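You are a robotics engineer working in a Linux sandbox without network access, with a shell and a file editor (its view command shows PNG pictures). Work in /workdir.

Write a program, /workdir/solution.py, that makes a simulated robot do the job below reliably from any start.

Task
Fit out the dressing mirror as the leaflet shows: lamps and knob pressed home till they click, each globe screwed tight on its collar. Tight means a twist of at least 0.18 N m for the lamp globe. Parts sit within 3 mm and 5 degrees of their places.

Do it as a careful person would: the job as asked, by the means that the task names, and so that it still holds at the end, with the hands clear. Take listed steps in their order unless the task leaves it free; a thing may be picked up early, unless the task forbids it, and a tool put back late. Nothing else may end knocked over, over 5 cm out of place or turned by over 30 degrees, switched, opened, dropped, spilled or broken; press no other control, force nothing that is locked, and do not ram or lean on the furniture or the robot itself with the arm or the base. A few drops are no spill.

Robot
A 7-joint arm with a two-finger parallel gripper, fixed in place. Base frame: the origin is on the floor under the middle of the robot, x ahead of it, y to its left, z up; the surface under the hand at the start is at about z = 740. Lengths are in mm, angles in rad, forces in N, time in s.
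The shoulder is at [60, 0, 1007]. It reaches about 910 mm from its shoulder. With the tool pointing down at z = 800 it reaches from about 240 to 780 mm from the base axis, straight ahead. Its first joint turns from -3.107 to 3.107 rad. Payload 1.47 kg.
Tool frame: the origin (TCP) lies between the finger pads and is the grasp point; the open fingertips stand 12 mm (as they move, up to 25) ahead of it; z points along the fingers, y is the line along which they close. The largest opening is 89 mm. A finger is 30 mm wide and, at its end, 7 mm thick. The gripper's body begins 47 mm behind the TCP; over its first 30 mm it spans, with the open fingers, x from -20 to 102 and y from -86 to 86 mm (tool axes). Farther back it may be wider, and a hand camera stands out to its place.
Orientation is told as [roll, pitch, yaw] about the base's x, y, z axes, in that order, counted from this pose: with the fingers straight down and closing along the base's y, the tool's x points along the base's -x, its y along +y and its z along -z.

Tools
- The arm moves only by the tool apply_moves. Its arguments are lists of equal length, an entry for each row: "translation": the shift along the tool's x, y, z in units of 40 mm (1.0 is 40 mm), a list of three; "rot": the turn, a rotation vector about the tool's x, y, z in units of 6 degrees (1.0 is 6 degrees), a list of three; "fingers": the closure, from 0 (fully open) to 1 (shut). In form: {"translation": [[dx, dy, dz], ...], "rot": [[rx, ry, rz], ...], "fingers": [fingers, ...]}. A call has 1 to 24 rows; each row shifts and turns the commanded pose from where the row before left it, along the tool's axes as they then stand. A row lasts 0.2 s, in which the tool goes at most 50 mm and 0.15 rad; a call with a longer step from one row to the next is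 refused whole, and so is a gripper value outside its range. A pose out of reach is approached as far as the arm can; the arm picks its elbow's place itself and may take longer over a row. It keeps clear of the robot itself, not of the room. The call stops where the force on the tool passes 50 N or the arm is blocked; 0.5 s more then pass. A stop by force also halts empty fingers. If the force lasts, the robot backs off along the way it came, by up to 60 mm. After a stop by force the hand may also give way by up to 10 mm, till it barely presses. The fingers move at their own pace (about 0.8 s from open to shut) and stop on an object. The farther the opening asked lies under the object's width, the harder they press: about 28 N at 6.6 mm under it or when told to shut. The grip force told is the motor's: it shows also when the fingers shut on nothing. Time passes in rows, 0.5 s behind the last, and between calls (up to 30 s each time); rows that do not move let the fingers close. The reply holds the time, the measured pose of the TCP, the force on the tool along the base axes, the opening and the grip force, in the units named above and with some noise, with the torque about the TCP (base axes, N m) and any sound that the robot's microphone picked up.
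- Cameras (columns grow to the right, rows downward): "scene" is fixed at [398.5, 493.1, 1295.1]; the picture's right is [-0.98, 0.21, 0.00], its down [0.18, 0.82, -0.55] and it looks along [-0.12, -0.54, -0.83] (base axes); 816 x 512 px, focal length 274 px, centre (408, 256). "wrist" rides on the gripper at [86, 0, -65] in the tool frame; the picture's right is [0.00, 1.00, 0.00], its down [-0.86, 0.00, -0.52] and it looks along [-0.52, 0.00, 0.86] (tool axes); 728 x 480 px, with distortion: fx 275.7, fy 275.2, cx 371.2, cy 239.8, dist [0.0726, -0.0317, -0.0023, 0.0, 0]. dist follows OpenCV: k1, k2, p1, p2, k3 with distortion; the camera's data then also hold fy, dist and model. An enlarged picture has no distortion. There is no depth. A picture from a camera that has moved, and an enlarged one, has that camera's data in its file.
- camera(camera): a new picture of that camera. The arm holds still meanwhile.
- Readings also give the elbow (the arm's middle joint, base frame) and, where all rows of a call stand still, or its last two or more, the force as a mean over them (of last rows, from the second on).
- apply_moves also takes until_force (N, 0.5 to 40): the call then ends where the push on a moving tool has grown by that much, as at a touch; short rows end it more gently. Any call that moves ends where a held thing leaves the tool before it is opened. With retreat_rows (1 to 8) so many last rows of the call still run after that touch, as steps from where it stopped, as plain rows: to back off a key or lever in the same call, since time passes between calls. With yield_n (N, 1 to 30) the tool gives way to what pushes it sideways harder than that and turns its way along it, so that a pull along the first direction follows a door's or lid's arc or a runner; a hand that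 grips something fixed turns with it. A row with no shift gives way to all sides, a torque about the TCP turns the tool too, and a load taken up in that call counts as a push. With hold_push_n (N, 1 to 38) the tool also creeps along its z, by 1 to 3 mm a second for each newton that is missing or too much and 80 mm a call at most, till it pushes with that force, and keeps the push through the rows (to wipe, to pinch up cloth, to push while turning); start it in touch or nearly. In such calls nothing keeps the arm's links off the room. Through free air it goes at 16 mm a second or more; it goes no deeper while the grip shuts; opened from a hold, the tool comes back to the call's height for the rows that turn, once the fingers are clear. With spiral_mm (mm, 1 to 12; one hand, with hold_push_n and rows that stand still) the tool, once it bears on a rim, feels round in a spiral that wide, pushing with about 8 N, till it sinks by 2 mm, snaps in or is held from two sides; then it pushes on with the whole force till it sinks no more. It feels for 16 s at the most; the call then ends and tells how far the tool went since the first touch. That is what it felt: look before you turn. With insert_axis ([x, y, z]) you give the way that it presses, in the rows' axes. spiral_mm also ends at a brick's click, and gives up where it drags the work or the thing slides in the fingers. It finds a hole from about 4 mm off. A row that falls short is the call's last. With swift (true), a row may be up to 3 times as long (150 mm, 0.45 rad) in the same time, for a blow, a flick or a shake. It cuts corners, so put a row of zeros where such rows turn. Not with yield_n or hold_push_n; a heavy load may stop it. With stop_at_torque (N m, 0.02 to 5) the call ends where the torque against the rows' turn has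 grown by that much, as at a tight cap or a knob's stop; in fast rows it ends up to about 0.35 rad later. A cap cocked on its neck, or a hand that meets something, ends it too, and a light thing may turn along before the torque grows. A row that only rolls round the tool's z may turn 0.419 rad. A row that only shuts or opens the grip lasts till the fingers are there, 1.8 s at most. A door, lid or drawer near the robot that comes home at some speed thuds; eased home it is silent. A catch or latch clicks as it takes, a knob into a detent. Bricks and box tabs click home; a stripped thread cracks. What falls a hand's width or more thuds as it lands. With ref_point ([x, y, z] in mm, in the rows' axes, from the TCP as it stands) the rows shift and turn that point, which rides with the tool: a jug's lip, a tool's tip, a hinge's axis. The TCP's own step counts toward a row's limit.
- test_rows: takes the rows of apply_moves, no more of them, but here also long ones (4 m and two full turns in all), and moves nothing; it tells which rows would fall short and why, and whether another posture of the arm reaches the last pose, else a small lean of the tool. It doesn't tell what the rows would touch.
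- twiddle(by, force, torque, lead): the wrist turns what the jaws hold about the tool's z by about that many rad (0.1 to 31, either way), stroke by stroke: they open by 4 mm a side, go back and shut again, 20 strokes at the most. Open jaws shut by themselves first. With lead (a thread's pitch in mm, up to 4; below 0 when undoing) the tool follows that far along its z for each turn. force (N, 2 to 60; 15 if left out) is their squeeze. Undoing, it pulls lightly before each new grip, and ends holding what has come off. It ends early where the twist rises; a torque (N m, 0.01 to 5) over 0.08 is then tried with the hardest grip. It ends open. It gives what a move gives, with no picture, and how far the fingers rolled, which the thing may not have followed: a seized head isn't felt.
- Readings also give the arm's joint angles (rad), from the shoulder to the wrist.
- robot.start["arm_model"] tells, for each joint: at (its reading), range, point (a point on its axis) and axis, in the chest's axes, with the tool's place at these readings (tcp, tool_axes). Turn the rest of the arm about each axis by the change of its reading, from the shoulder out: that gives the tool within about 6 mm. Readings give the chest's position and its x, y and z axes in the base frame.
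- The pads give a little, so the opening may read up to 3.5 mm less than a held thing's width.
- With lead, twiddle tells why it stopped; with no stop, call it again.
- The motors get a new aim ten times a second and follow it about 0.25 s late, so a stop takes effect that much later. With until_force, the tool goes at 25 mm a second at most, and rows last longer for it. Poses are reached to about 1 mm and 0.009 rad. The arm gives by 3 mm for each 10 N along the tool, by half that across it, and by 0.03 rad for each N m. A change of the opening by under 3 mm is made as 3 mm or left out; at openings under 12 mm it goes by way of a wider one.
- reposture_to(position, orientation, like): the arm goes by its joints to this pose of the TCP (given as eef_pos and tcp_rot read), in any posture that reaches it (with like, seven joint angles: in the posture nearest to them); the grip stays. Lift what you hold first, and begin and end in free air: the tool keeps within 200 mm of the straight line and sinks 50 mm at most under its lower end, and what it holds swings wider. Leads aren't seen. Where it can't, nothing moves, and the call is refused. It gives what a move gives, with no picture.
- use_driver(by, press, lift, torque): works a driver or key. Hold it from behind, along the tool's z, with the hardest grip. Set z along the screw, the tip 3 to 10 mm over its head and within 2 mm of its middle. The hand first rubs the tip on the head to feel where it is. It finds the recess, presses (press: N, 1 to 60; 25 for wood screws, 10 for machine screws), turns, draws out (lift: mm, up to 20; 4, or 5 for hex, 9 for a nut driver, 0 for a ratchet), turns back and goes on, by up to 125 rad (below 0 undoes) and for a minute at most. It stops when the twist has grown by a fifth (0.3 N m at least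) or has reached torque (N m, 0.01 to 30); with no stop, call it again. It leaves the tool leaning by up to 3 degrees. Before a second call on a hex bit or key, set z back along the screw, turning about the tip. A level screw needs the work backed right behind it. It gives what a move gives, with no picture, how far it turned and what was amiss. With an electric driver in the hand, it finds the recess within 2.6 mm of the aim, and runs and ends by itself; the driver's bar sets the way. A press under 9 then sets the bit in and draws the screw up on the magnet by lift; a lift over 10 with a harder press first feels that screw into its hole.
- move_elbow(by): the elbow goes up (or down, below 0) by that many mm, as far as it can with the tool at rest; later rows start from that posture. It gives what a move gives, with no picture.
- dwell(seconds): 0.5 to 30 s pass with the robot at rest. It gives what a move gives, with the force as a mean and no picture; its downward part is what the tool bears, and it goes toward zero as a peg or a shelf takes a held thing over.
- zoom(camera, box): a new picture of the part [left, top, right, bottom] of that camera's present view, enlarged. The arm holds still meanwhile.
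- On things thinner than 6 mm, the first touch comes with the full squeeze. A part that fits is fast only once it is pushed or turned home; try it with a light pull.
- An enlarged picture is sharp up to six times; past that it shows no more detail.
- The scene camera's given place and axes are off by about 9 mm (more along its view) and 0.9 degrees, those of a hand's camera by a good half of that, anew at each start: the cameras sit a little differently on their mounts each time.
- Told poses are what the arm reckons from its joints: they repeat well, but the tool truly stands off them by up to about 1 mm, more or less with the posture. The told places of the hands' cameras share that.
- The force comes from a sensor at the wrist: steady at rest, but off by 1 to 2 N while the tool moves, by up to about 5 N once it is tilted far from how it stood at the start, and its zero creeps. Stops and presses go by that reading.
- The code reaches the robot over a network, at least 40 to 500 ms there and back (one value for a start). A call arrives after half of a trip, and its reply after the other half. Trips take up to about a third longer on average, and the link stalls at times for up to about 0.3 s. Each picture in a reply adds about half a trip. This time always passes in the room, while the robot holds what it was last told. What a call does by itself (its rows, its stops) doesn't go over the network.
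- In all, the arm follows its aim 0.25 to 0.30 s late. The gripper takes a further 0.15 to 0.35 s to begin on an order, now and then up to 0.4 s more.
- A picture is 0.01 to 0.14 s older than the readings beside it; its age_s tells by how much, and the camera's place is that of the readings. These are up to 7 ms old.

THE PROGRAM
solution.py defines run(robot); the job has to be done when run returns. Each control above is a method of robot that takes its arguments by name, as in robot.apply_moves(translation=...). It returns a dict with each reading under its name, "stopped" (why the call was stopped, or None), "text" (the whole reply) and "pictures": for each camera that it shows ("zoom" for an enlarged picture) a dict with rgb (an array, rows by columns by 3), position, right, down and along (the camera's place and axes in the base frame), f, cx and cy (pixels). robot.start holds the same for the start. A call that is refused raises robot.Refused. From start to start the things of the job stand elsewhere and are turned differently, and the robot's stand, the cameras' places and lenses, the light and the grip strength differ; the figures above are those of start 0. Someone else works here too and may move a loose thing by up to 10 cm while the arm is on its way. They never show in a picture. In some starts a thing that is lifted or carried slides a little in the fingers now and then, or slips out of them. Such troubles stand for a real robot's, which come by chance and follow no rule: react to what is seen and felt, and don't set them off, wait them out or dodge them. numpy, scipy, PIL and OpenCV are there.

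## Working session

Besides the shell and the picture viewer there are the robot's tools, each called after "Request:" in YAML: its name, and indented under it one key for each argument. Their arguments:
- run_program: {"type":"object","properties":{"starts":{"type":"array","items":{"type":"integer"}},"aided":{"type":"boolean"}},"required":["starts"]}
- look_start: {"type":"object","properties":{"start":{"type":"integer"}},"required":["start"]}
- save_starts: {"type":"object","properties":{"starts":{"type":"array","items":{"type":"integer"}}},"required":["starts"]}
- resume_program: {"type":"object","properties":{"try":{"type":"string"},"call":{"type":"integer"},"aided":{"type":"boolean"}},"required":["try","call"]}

Start 0 reads:
clock: 0.0
eef_pos: [408.4, -17.2, 1084.5]
tcp_rot: [0.002, 0.004, 0.002]
wrist_force: [0.1, -0.1, 0.0]
torque: [0.01, 0.01, 0.0]
width: 88.7
grasp_force: 0.0
joint angles: [1.292, -0.859, -0.841, 2.075, -0.602, 1.698, -2.567]
elbow: [43.0, -202.1, 1224.9]
chest position: [-0.1, -0.0, 1006.8]
chest axes: [[1.0, 0.0004, 0.0], [-0.0004, 1.0, 0.0], [0.0, 0.0, 1.0]]
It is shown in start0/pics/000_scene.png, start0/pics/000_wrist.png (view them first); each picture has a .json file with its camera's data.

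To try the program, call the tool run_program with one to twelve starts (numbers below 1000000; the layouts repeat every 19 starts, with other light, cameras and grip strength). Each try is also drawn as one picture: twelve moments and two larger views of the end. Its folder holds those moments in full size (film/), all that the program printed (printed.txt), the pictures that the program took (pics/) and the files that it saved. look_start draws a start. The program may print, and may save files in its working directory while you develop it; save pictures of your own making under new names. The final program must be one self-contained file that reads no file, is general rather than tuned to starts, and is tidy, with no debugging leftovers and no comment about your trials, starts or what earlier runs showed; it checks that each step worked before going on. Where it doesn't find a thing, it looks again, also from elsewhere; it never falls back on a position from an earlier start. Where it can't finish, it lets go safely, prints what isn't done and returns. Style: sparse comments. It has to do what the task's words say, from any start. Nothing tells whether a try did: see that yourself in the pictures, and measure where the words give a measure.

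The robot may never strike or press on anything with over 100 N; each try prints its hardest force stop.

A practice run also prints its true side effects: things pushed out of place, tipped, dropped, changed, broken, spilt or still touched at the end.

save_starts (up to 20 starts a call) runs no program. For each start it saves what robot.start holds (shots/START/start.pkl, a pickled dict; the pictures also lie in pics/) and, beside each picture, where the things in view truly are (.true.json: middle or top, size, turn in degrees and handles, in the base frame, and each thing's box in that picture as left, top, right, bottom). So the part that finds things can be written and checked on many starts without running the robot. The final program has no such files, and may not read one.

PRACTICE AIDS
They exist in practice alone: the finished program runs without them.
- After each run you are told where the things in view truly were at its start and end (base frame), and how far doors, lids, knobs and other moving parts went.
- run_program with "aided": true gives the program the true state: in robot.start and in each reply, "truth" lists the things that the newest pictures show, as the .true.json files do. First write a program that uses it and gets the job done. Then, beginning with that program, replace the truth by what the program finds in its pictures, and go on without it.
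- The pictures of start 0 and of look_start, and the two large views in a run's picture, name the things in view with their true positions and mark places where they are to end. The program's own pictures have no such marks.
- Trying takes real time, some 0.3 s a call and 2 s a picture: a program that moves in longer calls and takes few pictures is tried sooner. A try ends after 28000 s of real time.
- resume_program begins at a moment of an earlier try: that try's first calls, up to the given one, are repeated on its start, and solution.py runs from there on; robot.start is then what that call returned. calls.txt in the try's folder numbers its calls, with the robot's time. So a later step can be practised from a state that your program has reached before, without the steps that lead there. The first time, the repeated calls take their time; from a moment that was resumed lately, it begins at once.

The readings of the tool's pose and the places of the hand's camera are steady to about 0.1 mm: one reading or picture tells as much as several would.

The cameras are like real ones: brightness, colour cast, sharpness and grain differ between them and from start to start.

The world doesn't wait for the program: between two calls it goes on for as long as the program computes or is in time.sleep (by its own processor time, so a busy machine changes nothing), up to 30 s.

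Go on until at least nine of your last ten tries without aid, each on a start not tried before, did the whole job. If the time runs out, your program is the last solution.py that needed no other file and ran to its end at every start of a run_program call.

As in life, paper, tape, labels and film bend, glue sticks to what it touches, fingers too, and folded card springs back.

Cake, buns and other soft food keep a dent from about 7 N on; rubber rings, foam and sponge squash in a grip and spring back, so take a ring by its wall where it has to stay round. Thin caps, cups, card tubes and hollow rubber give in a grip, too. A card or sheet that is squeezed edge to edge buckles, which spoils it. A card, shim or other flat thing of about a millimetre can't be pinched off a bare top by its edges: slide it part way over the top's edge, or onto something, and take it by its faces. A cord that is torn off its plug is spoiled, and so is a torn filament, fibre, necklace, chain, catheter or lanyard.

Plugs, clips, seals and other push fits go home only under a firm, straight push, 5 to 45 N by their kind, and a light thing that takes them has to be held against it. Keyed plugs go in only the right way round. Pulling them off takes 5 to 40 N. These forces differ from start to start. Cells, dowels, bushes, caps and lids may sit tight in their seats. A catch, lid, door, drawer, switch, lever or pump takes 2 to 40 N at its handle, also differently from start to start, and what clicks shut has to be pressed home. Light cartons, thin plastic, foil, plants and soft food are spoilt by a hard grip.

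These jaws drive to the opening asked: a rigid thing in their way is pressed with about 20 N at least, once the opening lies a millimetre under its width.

```bash
cd /workdir; ls -laR . | head -50; cat start0/pics/*.json; nproc; free -g
```

```text
.:
total 16
drwxr-xr-x  4 agent agent 4096 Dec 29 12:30 .
drwxr-xr-x 22 root  root  4096 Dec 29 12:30 ..
drwxr-xr-x  2 agent agent 4096 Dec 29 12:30 pics
drwxr-xr-x  3 agent agent 4096 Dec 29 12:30 start0

./pics:
total 8
drwxr-xr-x 2 agent agent 4096 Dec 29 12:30 .
drwxr-xr-x 4 agent agent 4096 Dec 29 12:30 ..

./start0:
total 12
drwxr-xr-x 3 agent agent 4096 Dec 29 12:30 .
drwxr-xr-x 4 agent agent 4096 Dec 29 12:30 ..
drwxr-xr-x 2 agent agent 4096 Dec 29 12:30 pics

./start0/pics:
total 1104
drwxr-xr-x 2 agent agent   4096 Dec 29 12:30 .
drwxr-xr-x 3 agent agent   4096 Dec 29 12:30 ..
-rw-r--r-- 1 agent agent    196 Jan  1  1970 000_scene.json
-rw-r--r-- 1 agent agent 666969 Jan  1  1970 000_scene.png
-rw-r--r-- 1 agent agent    267 Jan  1  1970 000_wrist.json
-rw-r--r-- 1 agent agent 442430 Jan  1  1970 000_wrist.png
{"position": [398.5, 493.1, 1295.1], "right": [-0.9772, 0.2122, 0.0], "down": [0.1771, 0.8155, -0.5511], "along": [-0.1169, -0.5385, -0.8345], "f": 273.5, "cx": 408.0, "cy": 256.0, "age_s": 0.112}{"position": [322.6, -17.3, 1149.0], "right": [-0.0007, 1.0, 0.0013], "down": [0.8567, -0.0, 0.5157], "along": [0.5157, 0.0016, -0.8567], "f": 275.7, "cx": 371.2, "cy": 239.8, "fy": 275.2, "dist": [0.0726, -0.0317, -0.0023, 0.0, 0], "model": "radial", "age_s": 0.096}2
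               total        used        free      shared  buff/cache   available
Mem:               3           0           3           0           0           3
Swap:              0           0           0
```

View /workdir/start0/pics/000_scene.png

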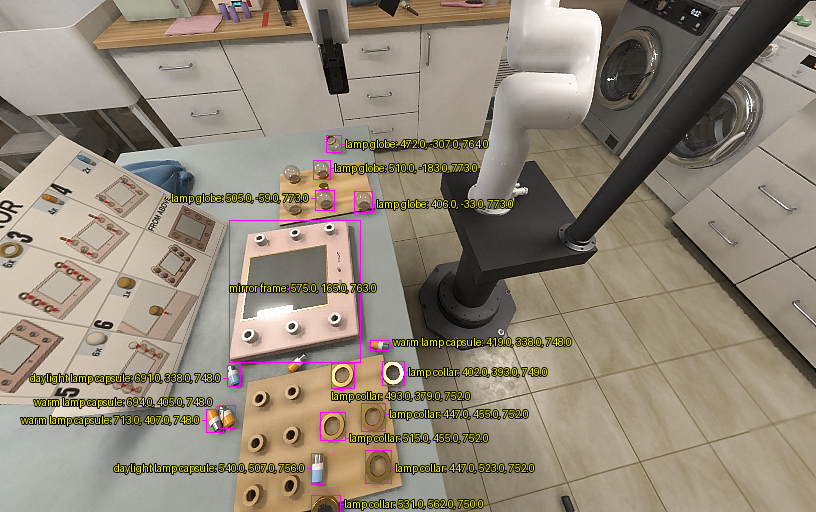

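View /workdir/start0/pics/000_wrist.png

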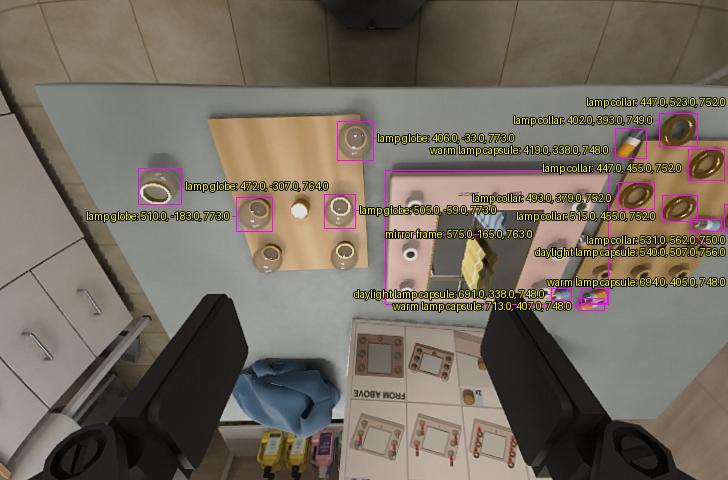

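Request:
save_starts:
  starts: [0,1,2,3,4,5,6,7,8,9,10,11,12,13,14,15,16,17,18]

```text
shots/0: start.pkl, pics/000_scene.true.json, pics/000_wrist.true.json
shots/1: start.pkl, pics/000_scene.true.json, pics/000_wrist.true.json
shots/2: start.pkl, pics/000_scene.true.json, pics/000_wrist.true.json
shots/3: start.pkl, pics/000_scene.true.json, pics/000_wrist.true.json
shots/4: start.pkl, pics/000_scene.true.json, pics/000_wrist.true.json
shots/5: start.pkl, pics/000_scene.true.json, pics/000_wrist.true.json
shots/6: start.pkl, pics/000_scene.true.json, pics/000_wrist.true.json
shots/7: start.pkl, pics/000_scene.true.json, pics/000_wrist.true.json
shots/8: start.pkl, pics/000_scene.true.json, pics/000_wrist.true.json
shots/9: start.pkl, pics/000_scene.true.json, pics/000_wrist.true.json
shots/10: start.pkl, pics/000_scene.true.json, pics/000_wrist.true.json
shots/11: start.pkl, pics/000_scene.true.json, pics/000_wrist.true.json
shots/12: start.pkl, pics/000_scene.true.json, pics/000_wrist.true.json
shots/13: start.pkl, pics/000_scene.true.json, pics/000_wrist.true.json
shots/14: start.pkl, pics/000_scene.true.json, pics/000_wrist.true.json
shots/15: start.pkl, pics/000_scene.true.json, pics/000_wrist.true.json
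shots/16: start.pkl, pics/000_scene.true.json, pics/000_wrist.true.json
shots/17: start.pkl, pics/000_scene.true.json, pics/000_wrist.true.json
shots/18: start.pkl, pics/000_scene.true.json, pics/000_wrist.true.json
```

Request:
look_start:
  start: 1

```text
clock: 0.0
eef_pos: [462.5, 13.7, 1019.6]
tcp_rot: [0.0, 0.002, 0.002]
wrist_force: [-0.1, 0.0, 0.0]
torque: [0.0, -0.02, 0.0]
width: 88.9
grasp_force: 0.1
joint angles: [1.503, 1.091, -2.077, 2.066, 0.904, 1.731, 2.396]
elbow: [122.9, 245.0, 1164.9]
chest position: [-0.1, -0.0, 1006.9]
chest axes: [[1.0, 0.0004, 0.0], [-0.0004, 1.0, 0.0], [0.0, 0.0, 1.0]]
pictures: runs/002_start1/pics/000_scene.png, runs/002_start1/pics/000_wrist.png
```

```bash
cd /workdir; ls -R shots/0 runs; cat shots/0/pics/000_scene.true.json; echo; cat shots/0/pics/000_wrist.true.json; python3 -c "
import pickle
d=pickle.load(open('shots/0/start.pkl','rb'))
for k,v in d.items():
    if k!='pictures': print(k,':',v)
for k,v in d['pictures'].items(): print(k,{a:(b if a!='rgb' else b.shape) for a,b in v.items()})
"; python3 -V; python3 -c "import cv2,scipy,numpy;print(cv2.__version__,scipy.__version__,numpy.__version__)"; pip list 2>/dev/null
```

```text
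runs:
002_start1

runs/002_start1:
pics

runs/002_start1/pics:
000_scene.json
000_scene.png
000_wrist.json
000_wrist.png

shots/0:
pics
start.pkl

shots/0/pics:
000_scene.json
000_scene.png
000_scene.true.json
000_wrist.json
000_wrist.png
000_wrist.true.json
{"time_s": 0.0, "things": [{"name": "mirror frame", "centre": [575.0, 165.0, 763.0], "size": [300.0, 240.0, 46.0], "yaw": -90.0, "tilt": 0, "foot_top_z": [740.0, 786.0], "box": [229, 220, 360, 362]}, {"name": "lamp collar", "centre": [531.0, 562.0, 750.0], "size": [40.0, 38.0, 8.0], "yaw": 56.0, "tilt": 18, "foot_top_z": [738.0, 762.0], "box": [311, 495, 340, 512]}, {"name": "lamp collar", "centre": [515.0, 455.0, 752.0], "size": [40.0, 38.0, 8.0], "yaw": -90.0, "tilt": 0, "foot_top_z": [748.0, 756.0], "box": [320, 412, 345, 440]}, {"name": "lamp collar", "centre": [493.0, 379.0, 752.0], "size": [40.0, 38.0, 8.0], "yaw": -168.0, "tilt": 0, "foot_top_z": [748.0, 756.0], "box": [331, 363, 354, 388]}, {"name": "lamp collar", "centre": [447.0, 523.0, 752.0], "size": [40.0, 38.0, 8.0], "yaw": -90.0, "tilt": 0, "foot_top_z": [748.0, 756.0], "box": [365, 450, 391, 483]}, {"name": "lamp collar", "centre": [447.0, 455.0, 752.0], "size": [40.0, 38.0, 8.0], "yaw": -90.0, "tilt": 0, "foot_top_z": [748.0, 756.0], "box": [361, 403, 385, 431]}, {"name": "lamp collar", "centre": [402.0, 393.0, 749.0], "size": [40.0, 38.0, 8.0], "yaw": -53.0, "tilt": 15, "foot_top_z": [738.0, 760.0], "box": [382, 361, 404, 385]}, {"name": "warm lamp capsule", "centre": [713.0, 407.0, 748.0], "size": [16.0, 16.0, 37.0], "yaw": 31.0, "tilt": 90, "foot_top_z": [737.0, 759.0], "box": [206, 409, 223, 432]}, {"name": "lamp globe", "centre": [406.0, -33.0, 773.0], "size": [48.0, 48.0, 49.0], "yaw": 178.0, "tilt": 0, "foot_top_z": [748.0, 797.0], "box": [354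, 191, 372, 212]}, {"name": "daylight lamp capsule", "centre": [691.0, 338.0, 748.0], "size": [16.0, 16.0, 37.0], "yaw": -69.0, "tilt": 90, "foot_top_z": [740.0, 756.0], "box": [227, 365, 240, 386]}, {"name": "lamp globe", "centre": [472.0, -307.0, 764.0], "size": [48.0, 48.0, 49.0], "yaw": 75.0, "tilt": 159, "foot_top_z": [731.0, 797.0], "box": [326, 135, 341, 152]}, {"name": "warm lamp capsule", "centre": [694.0, 405.0, 748.0], "size": [16.0, 16.0, 37.0], "yaw": -148.0, "tilt": 90, "foot_top_z": [738.0, 757.0], "box": [219, 405, 235, 428]}, {"name": "lamp globe", "centre": [505.0, -59.0, 773.0], "size": [48.0, 48.0, 49.0], "yaw": -88.0, "tilt": 0, "foot_top_z": [748.0, 797.0], "box": [315, 190, 334, 210]}, {"name": "warm lamp capsule", "centre": [419.0, 338.0, 748.0], "size": [16.0, 16.0, 37.0], "yaw": 69.0, "tilt": 90, "foot_top_z": [738.0, 757.0], "box": [370, 340, 389, 350]}, {"name": "lamp globe", "centre": [510.0, -183.0, 773.0], "size": [48.0, 48.0, 49.0], "yaw": -88.0, "tilt": 0, "foot_top_z": [748.0, 797.0], "box": [313, 160, 330, 179]}, {"name": "daylight lamp capsule", "centre": [540.0, 507.0, 756.0], "size": [16.0, 16.0, 37.0], "yaw": 172.0, "tilt": 90, "foot_top_z": [746.0, 765.0], "box": [311, 453, 323, 484]}]}
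{"time_s": 0.0, "things": [{"name": "mirror frame", "centre": [575.0, 165.0, 763.0], "size": [300.0, 240.0, 46.0], "yaw": -90.0, "tilt": 0, "foot_top_z": [740.0, 786.0], "box": [385, 170, 608, 304]}, {"name": "lamp collar", "centre": [531.0, 562.0, 750.0], "size": [40.0, 38.0, 8.0], "yaw": 56.0, "tilt": 18, "foot_top_z": [738.0, 762.0], "box": [724, 204, 751, 229]}, {"name": "lamp collar", "centre": [515.0, 455.0, 752.0], "size": [40.0, 38.0, 8.0], "yaw": -90.0, "tilt": 0, "foot_top_z": [748.0, 756.0], "box": [662, 195, 697, 221]}, {"name": "lamp collar", "centre": [493.0, 379.0, 752.0], "size": [40.0, 38.0, 8.0], "yaw": -168.0, "tilt": 0, "foot_top_z": [748.0, 756.0], "box": [618, 182, 654, 209]}, {"name": "lamp collar", "centre": [447.0, 523.0, 752.0], "size": [40.0, 38.0, 8.0], "yaw": -90.0, "tilt": 0, "foot_top_z": [748.0, 756.0], "box": [732, 150, 766, 180]}, {"name": "lamp collar", "centre": [447.0, 455.0, 752.0], "size": [40.0, 38.0, 8.0], "yaw": -90.0, "tilt": 0, "foot_top_z": [748.0, 756.0], "box": [688, 149, 724, 180]}, {"name": "lamp collar", "centre": [402.0, 393.0, 749.0], "size": [40.0, 38.0, 8.0], "yaw": -53.0, "tilt": 15, "foot_top_z": [738.0, 760.0], "box": [659, 113, 697, 146]}, {"name": "warm lamp capsule", "centre": [713.0, 407.0, 748.0], "size": [16.0, 16.0, 37.0], "yaw": 31.0, "tilt": 90, "foot_top_z": [737.0, 759.0], "box": [578, 298, 604, 310]}, {"name": "lamp globe", "centre": [406.0, -33.0, 773.0], "size": [48.0, 48.0, 49.0], "yaw": 178.0, "tilt": 0, "foot_top_z": [748.0, 797.0], "box": [337, 121, 373, 160]}, {"name": "daylight lamp capsule", "centre": [691.0, 338.0, 748.0], "size": [16.0, 16.0, 37.0], "yaw": -69.0, "tilt": 90, "foot_top_z": [740.0, 756.0], "box": [551, 288, 571, 300]}, {"name": "lamp globe", "centre": [472.0, -307.0, 764.0], "size":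 [48.0, 48.0, 49.0], "yaw": 75.0, "tilt": 159, "foot_top_z": [731.0, 797.0], "box": [138, 168, 181, 204]}, {"name": "warm lamp capsule", "centre": [694.0, 405.0, 748.0], "size": [16.0, 16.0, 37.0], "yaw": -148.0, "tilt": 90, "foot_top_z": [738.0, 757.0], "box": [581, 288, 607, 303]}, {"name": "lamp globe", "centre": [505.0, -59.0, 773.0], "size": [48.0, 48.0, 49.0], "yaw": -88.0, "tilt": 0, "foot_top_z": [748.0, 797.0], "box": [324, 194, 355, 228]}, {"name": "warm lamp capsule", "centre": [419.0, 338.0, 748.0], "size": [16.0, 16.0, 37.0], "yaw": 69.0, "tilt": 90, "foot_top_z": [738.0, 757.0], "box": [615, 128, 646, 158]}, {"name": "lamp globe", "centre": [510.0, -183.0, 773.0], "size": [48.0, 48.0, 49.0], "yaw": -88.0, "tilt": 0, "foot_top_z": [748.0, 797.0], "box": [236, 197, 272, 231]}, {"name": "daylight lamp capsule", "centre": [540.0, 507.0, 756.0], "size": [16.0, 16.0, 37.0], "yaw": 172.0, "tilt": 90, "foot_top_z": [746.0, 765.0], "box": [691, 219, 721, 231]}]}stopped : None
text : clock: 0.0
eef_pos: [408.4, -17.2, 1084.5]
tcp_rot: [0.002, 0.004, 0.002]
wrist_force: [0.1, -0.1, 0.0]
torque: [0.01, 0.01, 0.0]
width: 88.7
grasp_force: 0.0
joint angles: [1.292, -0.859, -0.841, 2.075, -0.602, 1.698, -2.567]
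elbow: [43.0, -202.1, 1224.9]
chest position: [-0.1, -0.0, 1006.8]
chest axes: [[1.0, 0.0004, 0.0], [-0.0004, 1.0, 0.0], [0.0, 0.0, 1.0]]
clock : 0.0
eef_pos : [408.4, -17.2, 1084.5]
tcp_rot : [0.002, 0.004, 0.002]
wrist_force : [0.1, -0.1, 0.0]
torque : [0.01, 0.01, 0.0]
width : 88.7
grasp_force : 0.0
joint angles : [1.292, -0.859, -0.841, 2.075, -0.602, 1.698, -2.567]
elbow : [43.0, -202.1, 1224.9]
chest position : [-0.1, -0.0, 1006.8]
chest axes : [[1.0, 0.0004, 0.0], [-0.0004, 1.0, 0.0], [0.0, 0.0, 1.0]]
arm_model : {'at': [1.29189, -0.85818, -0.8416, 2.07485, -0.60231, 1.6989, -2.56825], 'range': [[-3.05433, 3.05433], [-2.02458, 2.05949], [-3.05433, 3.05433], [-0.05236, 3.15905], [-3.05433, 3.05433], [-1.65806, 3.10669], [-3.05433, 3.05433]], 'point': [[60.0, 0.0, 0.0], [60.0, 0.0, 0.0], [-1.0, -213.1, 191.6], [42.9, -201.9, 218.1], [345.5, -58.9, 324.3], [345.5, -58.9, 324.3], [409.0, -17.5, 227.2]], 'axis': [[0.0, 0.0, 1.0], [-0.9614, 0.2753, 0.0], [-0.2083, -0.7274, 0.6539], [-0.5064, 0.6521, 0.5642], [0.8333, 0.5384, 0.1256], [-0.5429, 0.8398, 0.0026], [-0.0033, 0.001, -1.0]], 'slides': [False, False, False, False, False, False, False], 'tcp': [408.5, -17.4, 77.4], 'tool_axes': [[-1.0, -0.0005, 0.0033], [-0.0005, 1.0, 0.001], [-0.0033, 0.001, -1.0]]}
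scene {'position': array([ 398.5,  493.1, 1295.1]), 'right': array([-0.9772,  0.2122,  0.    ]), 'down': array([ 0.1771,  0.8155, -0.5511]), 'along': array([-0.1169, -0.5385, -0.8345]), 'f': 273.5, 'cx': 408.0, 'cy': 256.0, 'age_s': 0.112, 'rgb': (512, 816, 3)}
wrist {'position': array([ 322.6,  -17.3, 1149. ]), 'right': array([-7.0e-04,  1.0e+00,  1.3e-03]), 'down': array([ 0.8567, -0.    ,  0.5157]), 'along': array([ 0.5157,  0.0016, -0.8567]), 'f': 275.7, 'cx': 371.2, 'cy': 239.8, 'fy': 275.2, 'dist': array([ 0.0726, -0.0317, -0.0023,  0.    ,  0.    ]), 'model': 'radial', 'age_s': 0.096, 'rgb': (480, 728, 3)}
Python 3.13.15
4.12.0 1.16.1 2.3.5
```

View /workdir/runs/002_start1/pics/000_scene.png

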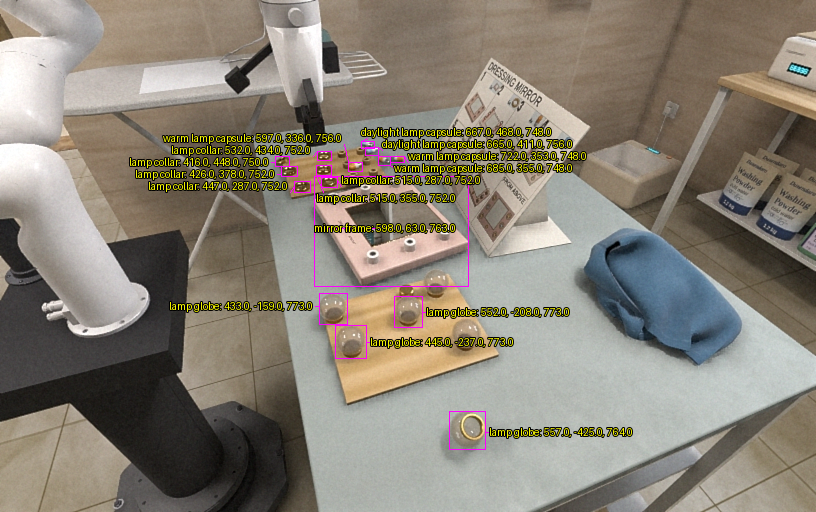

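View /workdir/runs/002_start1/pics/000_wrist.png

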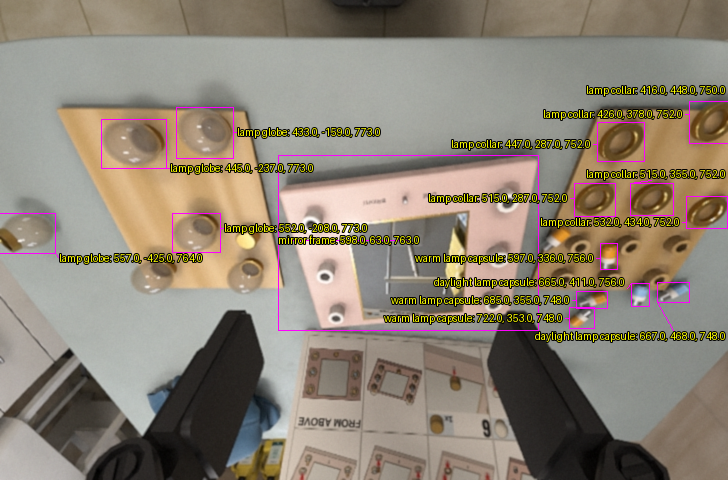

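```bash
cd /workdir; mkdir -p my; cat > sheet.py <<'E'
import pickle, numpy as np, cv2
for cam in ['wrist','scene']:
  for part,rng in enumerate([range(0,6),range(6,12),range(12,18),range(18,19)]):
    ims=[]
    for s in rng:
        d=pickle.load(open(f'shots/{s}/start.pkl','rb'))
        im=d['pictures'][cam]['rgb'][:,:,::-1].copy()
        im=cv2.resize(im,(816,512)) if cam=='scene' else cv2.resize(im,(728,480))
        cv2.putText(im,str(s),(5,25),0,1,(0,0,255),2)
        ims.append(im)
    while len(ims)<6: ims.append(ims[0]*0)
    cv2.imwrite(f'my/sheet_{cam}_{part}.png',np.vstack([np.hstack(ims[i:i+2]) for i in (0,2,4)]))
for s in range(19):
    d=pickle.load(open(f'shots/{s}/start.pkl','rb'))
    w=d['pictures']['wrist'];c=d['pictures']['scene']
    print(s,d['eef_pos'],d['tcp_rot'],d['joint angles'],d['chest position'],w['rgb'].shape,w['f'],w['cx'],w['cy'],w['dist'],c['position'],c['f'],c['rgb'].shape)
E
python3 sheet.py
```

```text
0 [408.4, -17.2, 1084.5] [0.002, 0.004, 0.002] [1.292, -0.859, -0.841, 2.075, -0.602, 1.698, -2.567] [-0.1, -0.0, 1006.8] (480, 728, 3) 275.7 371.2 239.8 [ 0.0726 -0.0317 -0.0023  0.      0.    ] [ 398.5  493.1 1295.1] 273.5 (512, 816, 3)
1 [462.5, 13.7, 1019.6] [0.0, 0.002, 0.002] [1.503, 1.091, -2.077, 2.066, 0.904, 1.731, 2.396] [-0.1, -0.0, 1006.9] (480, 728, 3) 275.7 371.2 239.8 [ 0.0726 -0.0317 -0.0023  0.      0.    ] [ 403.3 -640.8 1298. ] 410.3 (512, 816, 3)
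2 [461.1, 241.8, 1096.7] [0.0, 0.0, 0.0] [0.527, -0.03, 0.016, 1.702, 0.0, 1.468, -2.599] [-0.0, -0.0, 1006.9] (480, 728, 3) 275.7 371.2 239.8 [ 0.0726 -0.0317 -0.0023  0.      0.    ] [ 398.2  497.3 1453.9] 398.1 (512, 816, 3)
3 [381.4, 12.8, 1077.3] [0.002, 0.0, -0.001] [1.346, -0.953, -0.775, 2.164, -0.614, 1.728, -2.423] [0.1, -0.1, 1006.9] (480, 728, 3) 275.7 371.2 239.8 [ 0.0726 -0.0317 -0.0023  0.      0.    ] [ 396.8  643.5 1455.7] 374.7 (512, 816, 3)
4 [430.2, 316.4, 1023.0] [0.0, 0.0, 0.0] [0.672, 0.03, 0.037, 1.845, -0.002, 1.267, -2.433] [0.0, -0.0, 1006.9] (480, 728, 3) 275.7 371.2 239.8 [ 0.0726 -0.0317 -0.0023  0.      0.    ] [ 393.8  645.1 1296.3] 273.5 (512, 816, 3)
5 [433.2, 312.1, 1027.9] [0.0, 0.0, 0.0] [0.66, 0.026, 0.037, 1.834, -0.002, 1.281, -2.443] [-0.2, -0.0, 1007.1] (480, 728, 3) 275.7 371.2 239.8 [ 0.0726 -0.0317 -0.0023  0.      0.    ] [ 406.5 -494.5 1456.2] 295.0 (512, 816, 3)
6 [452.6, 41.5, 1089.9] [0.0, 0.0, 0.0] [1.473, -0.663, -0.965, 1.944, -0.532, 1.611, -2.541] [-0.1, 0.1, 1007.1] (480, 728, 3) 275.7 371.2 239.8 [ 0.0726 -0.0317 -0.0023  0.      0.    ] [ 400.  495. 1454.] 273.5 (512, 816, 3)
7 [389.7, 131.1, 1097.1] [0.0, -0.002, 0.0] [1.3, -0.571, -0.663, 2.056, -0.34, 1.555, -2.417] [0.1, 0.2, 1006.9] (480, 728, 3) 275.7 371.2 239.8 [ 0.0726 -0.0317 -0.0023  0.      0.    ] [ 220.9  500.5 1293. ] 273.5 (512, 816, 3)
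8 [187.4, 372.3, 999.6] [0.001, 0.001, 0.0] [1.257, -0.276, -0.014, 2.231, -0.005, 1.185, -1.897] [-0.0, 0.1, 1007.0] (480, 728, 3) 275.7 371.2 239.8 [ 0.0726 -0.0317 -0.0023  0.      0.    ] [ 399.4  498.1 1453.1] 352.7 (512, 816, 3)
9 [234.4, 462.0, 1095.4] [0.0, -0.002, 0.002] [1.19, 0.058, 0.021, 1.604, -0.002, 1.478, -1.932] [0.1, 0.1, 1007.0] (480, 728, 3) 275.7 371.2 239.8 [ 0.0726 -0.0317 -0.0023  0.      0.    ] [ 394.4  493.1 1279.7] 283.4 (512, 816, 3)
10 [479.4, 16.4, 1038.6] [0.0, 0.0, 0.002] [1.515, -0.684, -1.119, 2.009, -0.607, 1.494, -2.583] [-0.1, -0.0, 1007.0] (480, 728, 3) 275.7 371.2 239.8 [ 0.0726 -0.0317 -0.0023  0.      0.    ] [ 223.6  497.4 1454.3] 300.2 (512, 816, 3)
11 [71.9, 369.5, 1083.0] [0.0, 0.0, -0.004] [1.513, -0.368, 0.021, 2.073, 0.007, 1.435, -1.607] [-0.3, -0.0, 1007.0] (480, 728, 3) 275.7 371.2 239.8 [ 0.0726 -0.0317 -0.0023  0.      0.    ] [  52.4  493.3 1445.6] 366.2 (512, 816, 3)
12 [67.6, 408.9, 1070.7] [0.0, 0.0, 0.0] [1.541, -0.237, 0.009, 1.991, 0.002, 1.388, -1.592] [0.1, 0.1, 1007.0] (480, 728, 3) 275.7 371.2 239.8 [ 0.0726 -0.0317 -0.0023  0.      0.    ] [ 398.7  646.5 1454. ] 335.7 (512, 816, 3)
13 [369.0, 131.6, 1086.8] [0.0, 0.0, 0.0] [1.21, -0.607, -0.572, 2.138, -0.316, 1.534, -2.407] [-0.1, -0.0, 1007.0] (480, 728, 3) 275.7 371.2 239.8 [ 0.0726 -0.0317 -0.0023  0.      0.    ] [  58.8  649.9 1457. ] 273.5 (512, 816, 3)
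14 [17.4, 379.8, 1096.0] [0.0, 0.0, 0.0] [1.676, -0.321, 0.005, 1.997, 0.002, 1.466, -1.461] [-0.0, 0.1, 1007.1] (480, 728, 3) 275.7 371.2 239.8 [ 0.0726 -0.0317 -0.0023  0.      0.    ] [ 396.   496.5 1454.7] 363.7 (512, 816, 3)
15 [251.6, 296.0, 1011.2] [0.0, 0.0, 0.002] [0.981, -0.424, 0.014, 2.325, 0.005, 1.241, -2.152] [0.0, 0.0, 1007.0] (480, 728, 3) 275.7 371.2 239.8 [ 0.0726 -0.0317 -0.0023  0.      0.    ] [ 224.8  647.9 1455.1] 320.5 (512, 816, 3)
16 [57.5, 430.1, 991.4] [0.0, 0.0, 0.0] [1.566, -0.147, 0.012, 2.129, 0.002, 1.159, -1.566] [-0.0, -0.1, 1007.0] (480, 728, 3) 275.7 371.2 239.8 [ 0.0726 -0.0317 -0.0023  0.      0.    ] [ 398.9  500.2 1454. ] 299.5 (512, 816, 3)
17 [476.8, 93.8, 1061.5] [0.003, 0.0, -0.002] [1.625, -0.538, -1.105, 1.934, -0.475, 1.478, -2.51] [-0.2, 0.2, 1006.9] (480, 728, 3) 275.7 371.2 239.8 [ 0.0726 -0.0317 -0.0023  0.      0.    ] [ 222.8  645.1 1454.8] 292.2 (512, 816, 3)
18 [313.3, 303.2, 1021.5] [0.0, 0.0, 0.002] [0.853, -0.279, 0.019, 2.173, 0.005, 1.25, -2.272] [0.0, -0.1, 1007.1] (480, 728, 3) 275.7 371.2 239.8 [ 0.0726 -0.0317 -0.0023  0.      0.    ] [ 401.   499.5 1454. ] 381.7 (512, 816, 3)
```

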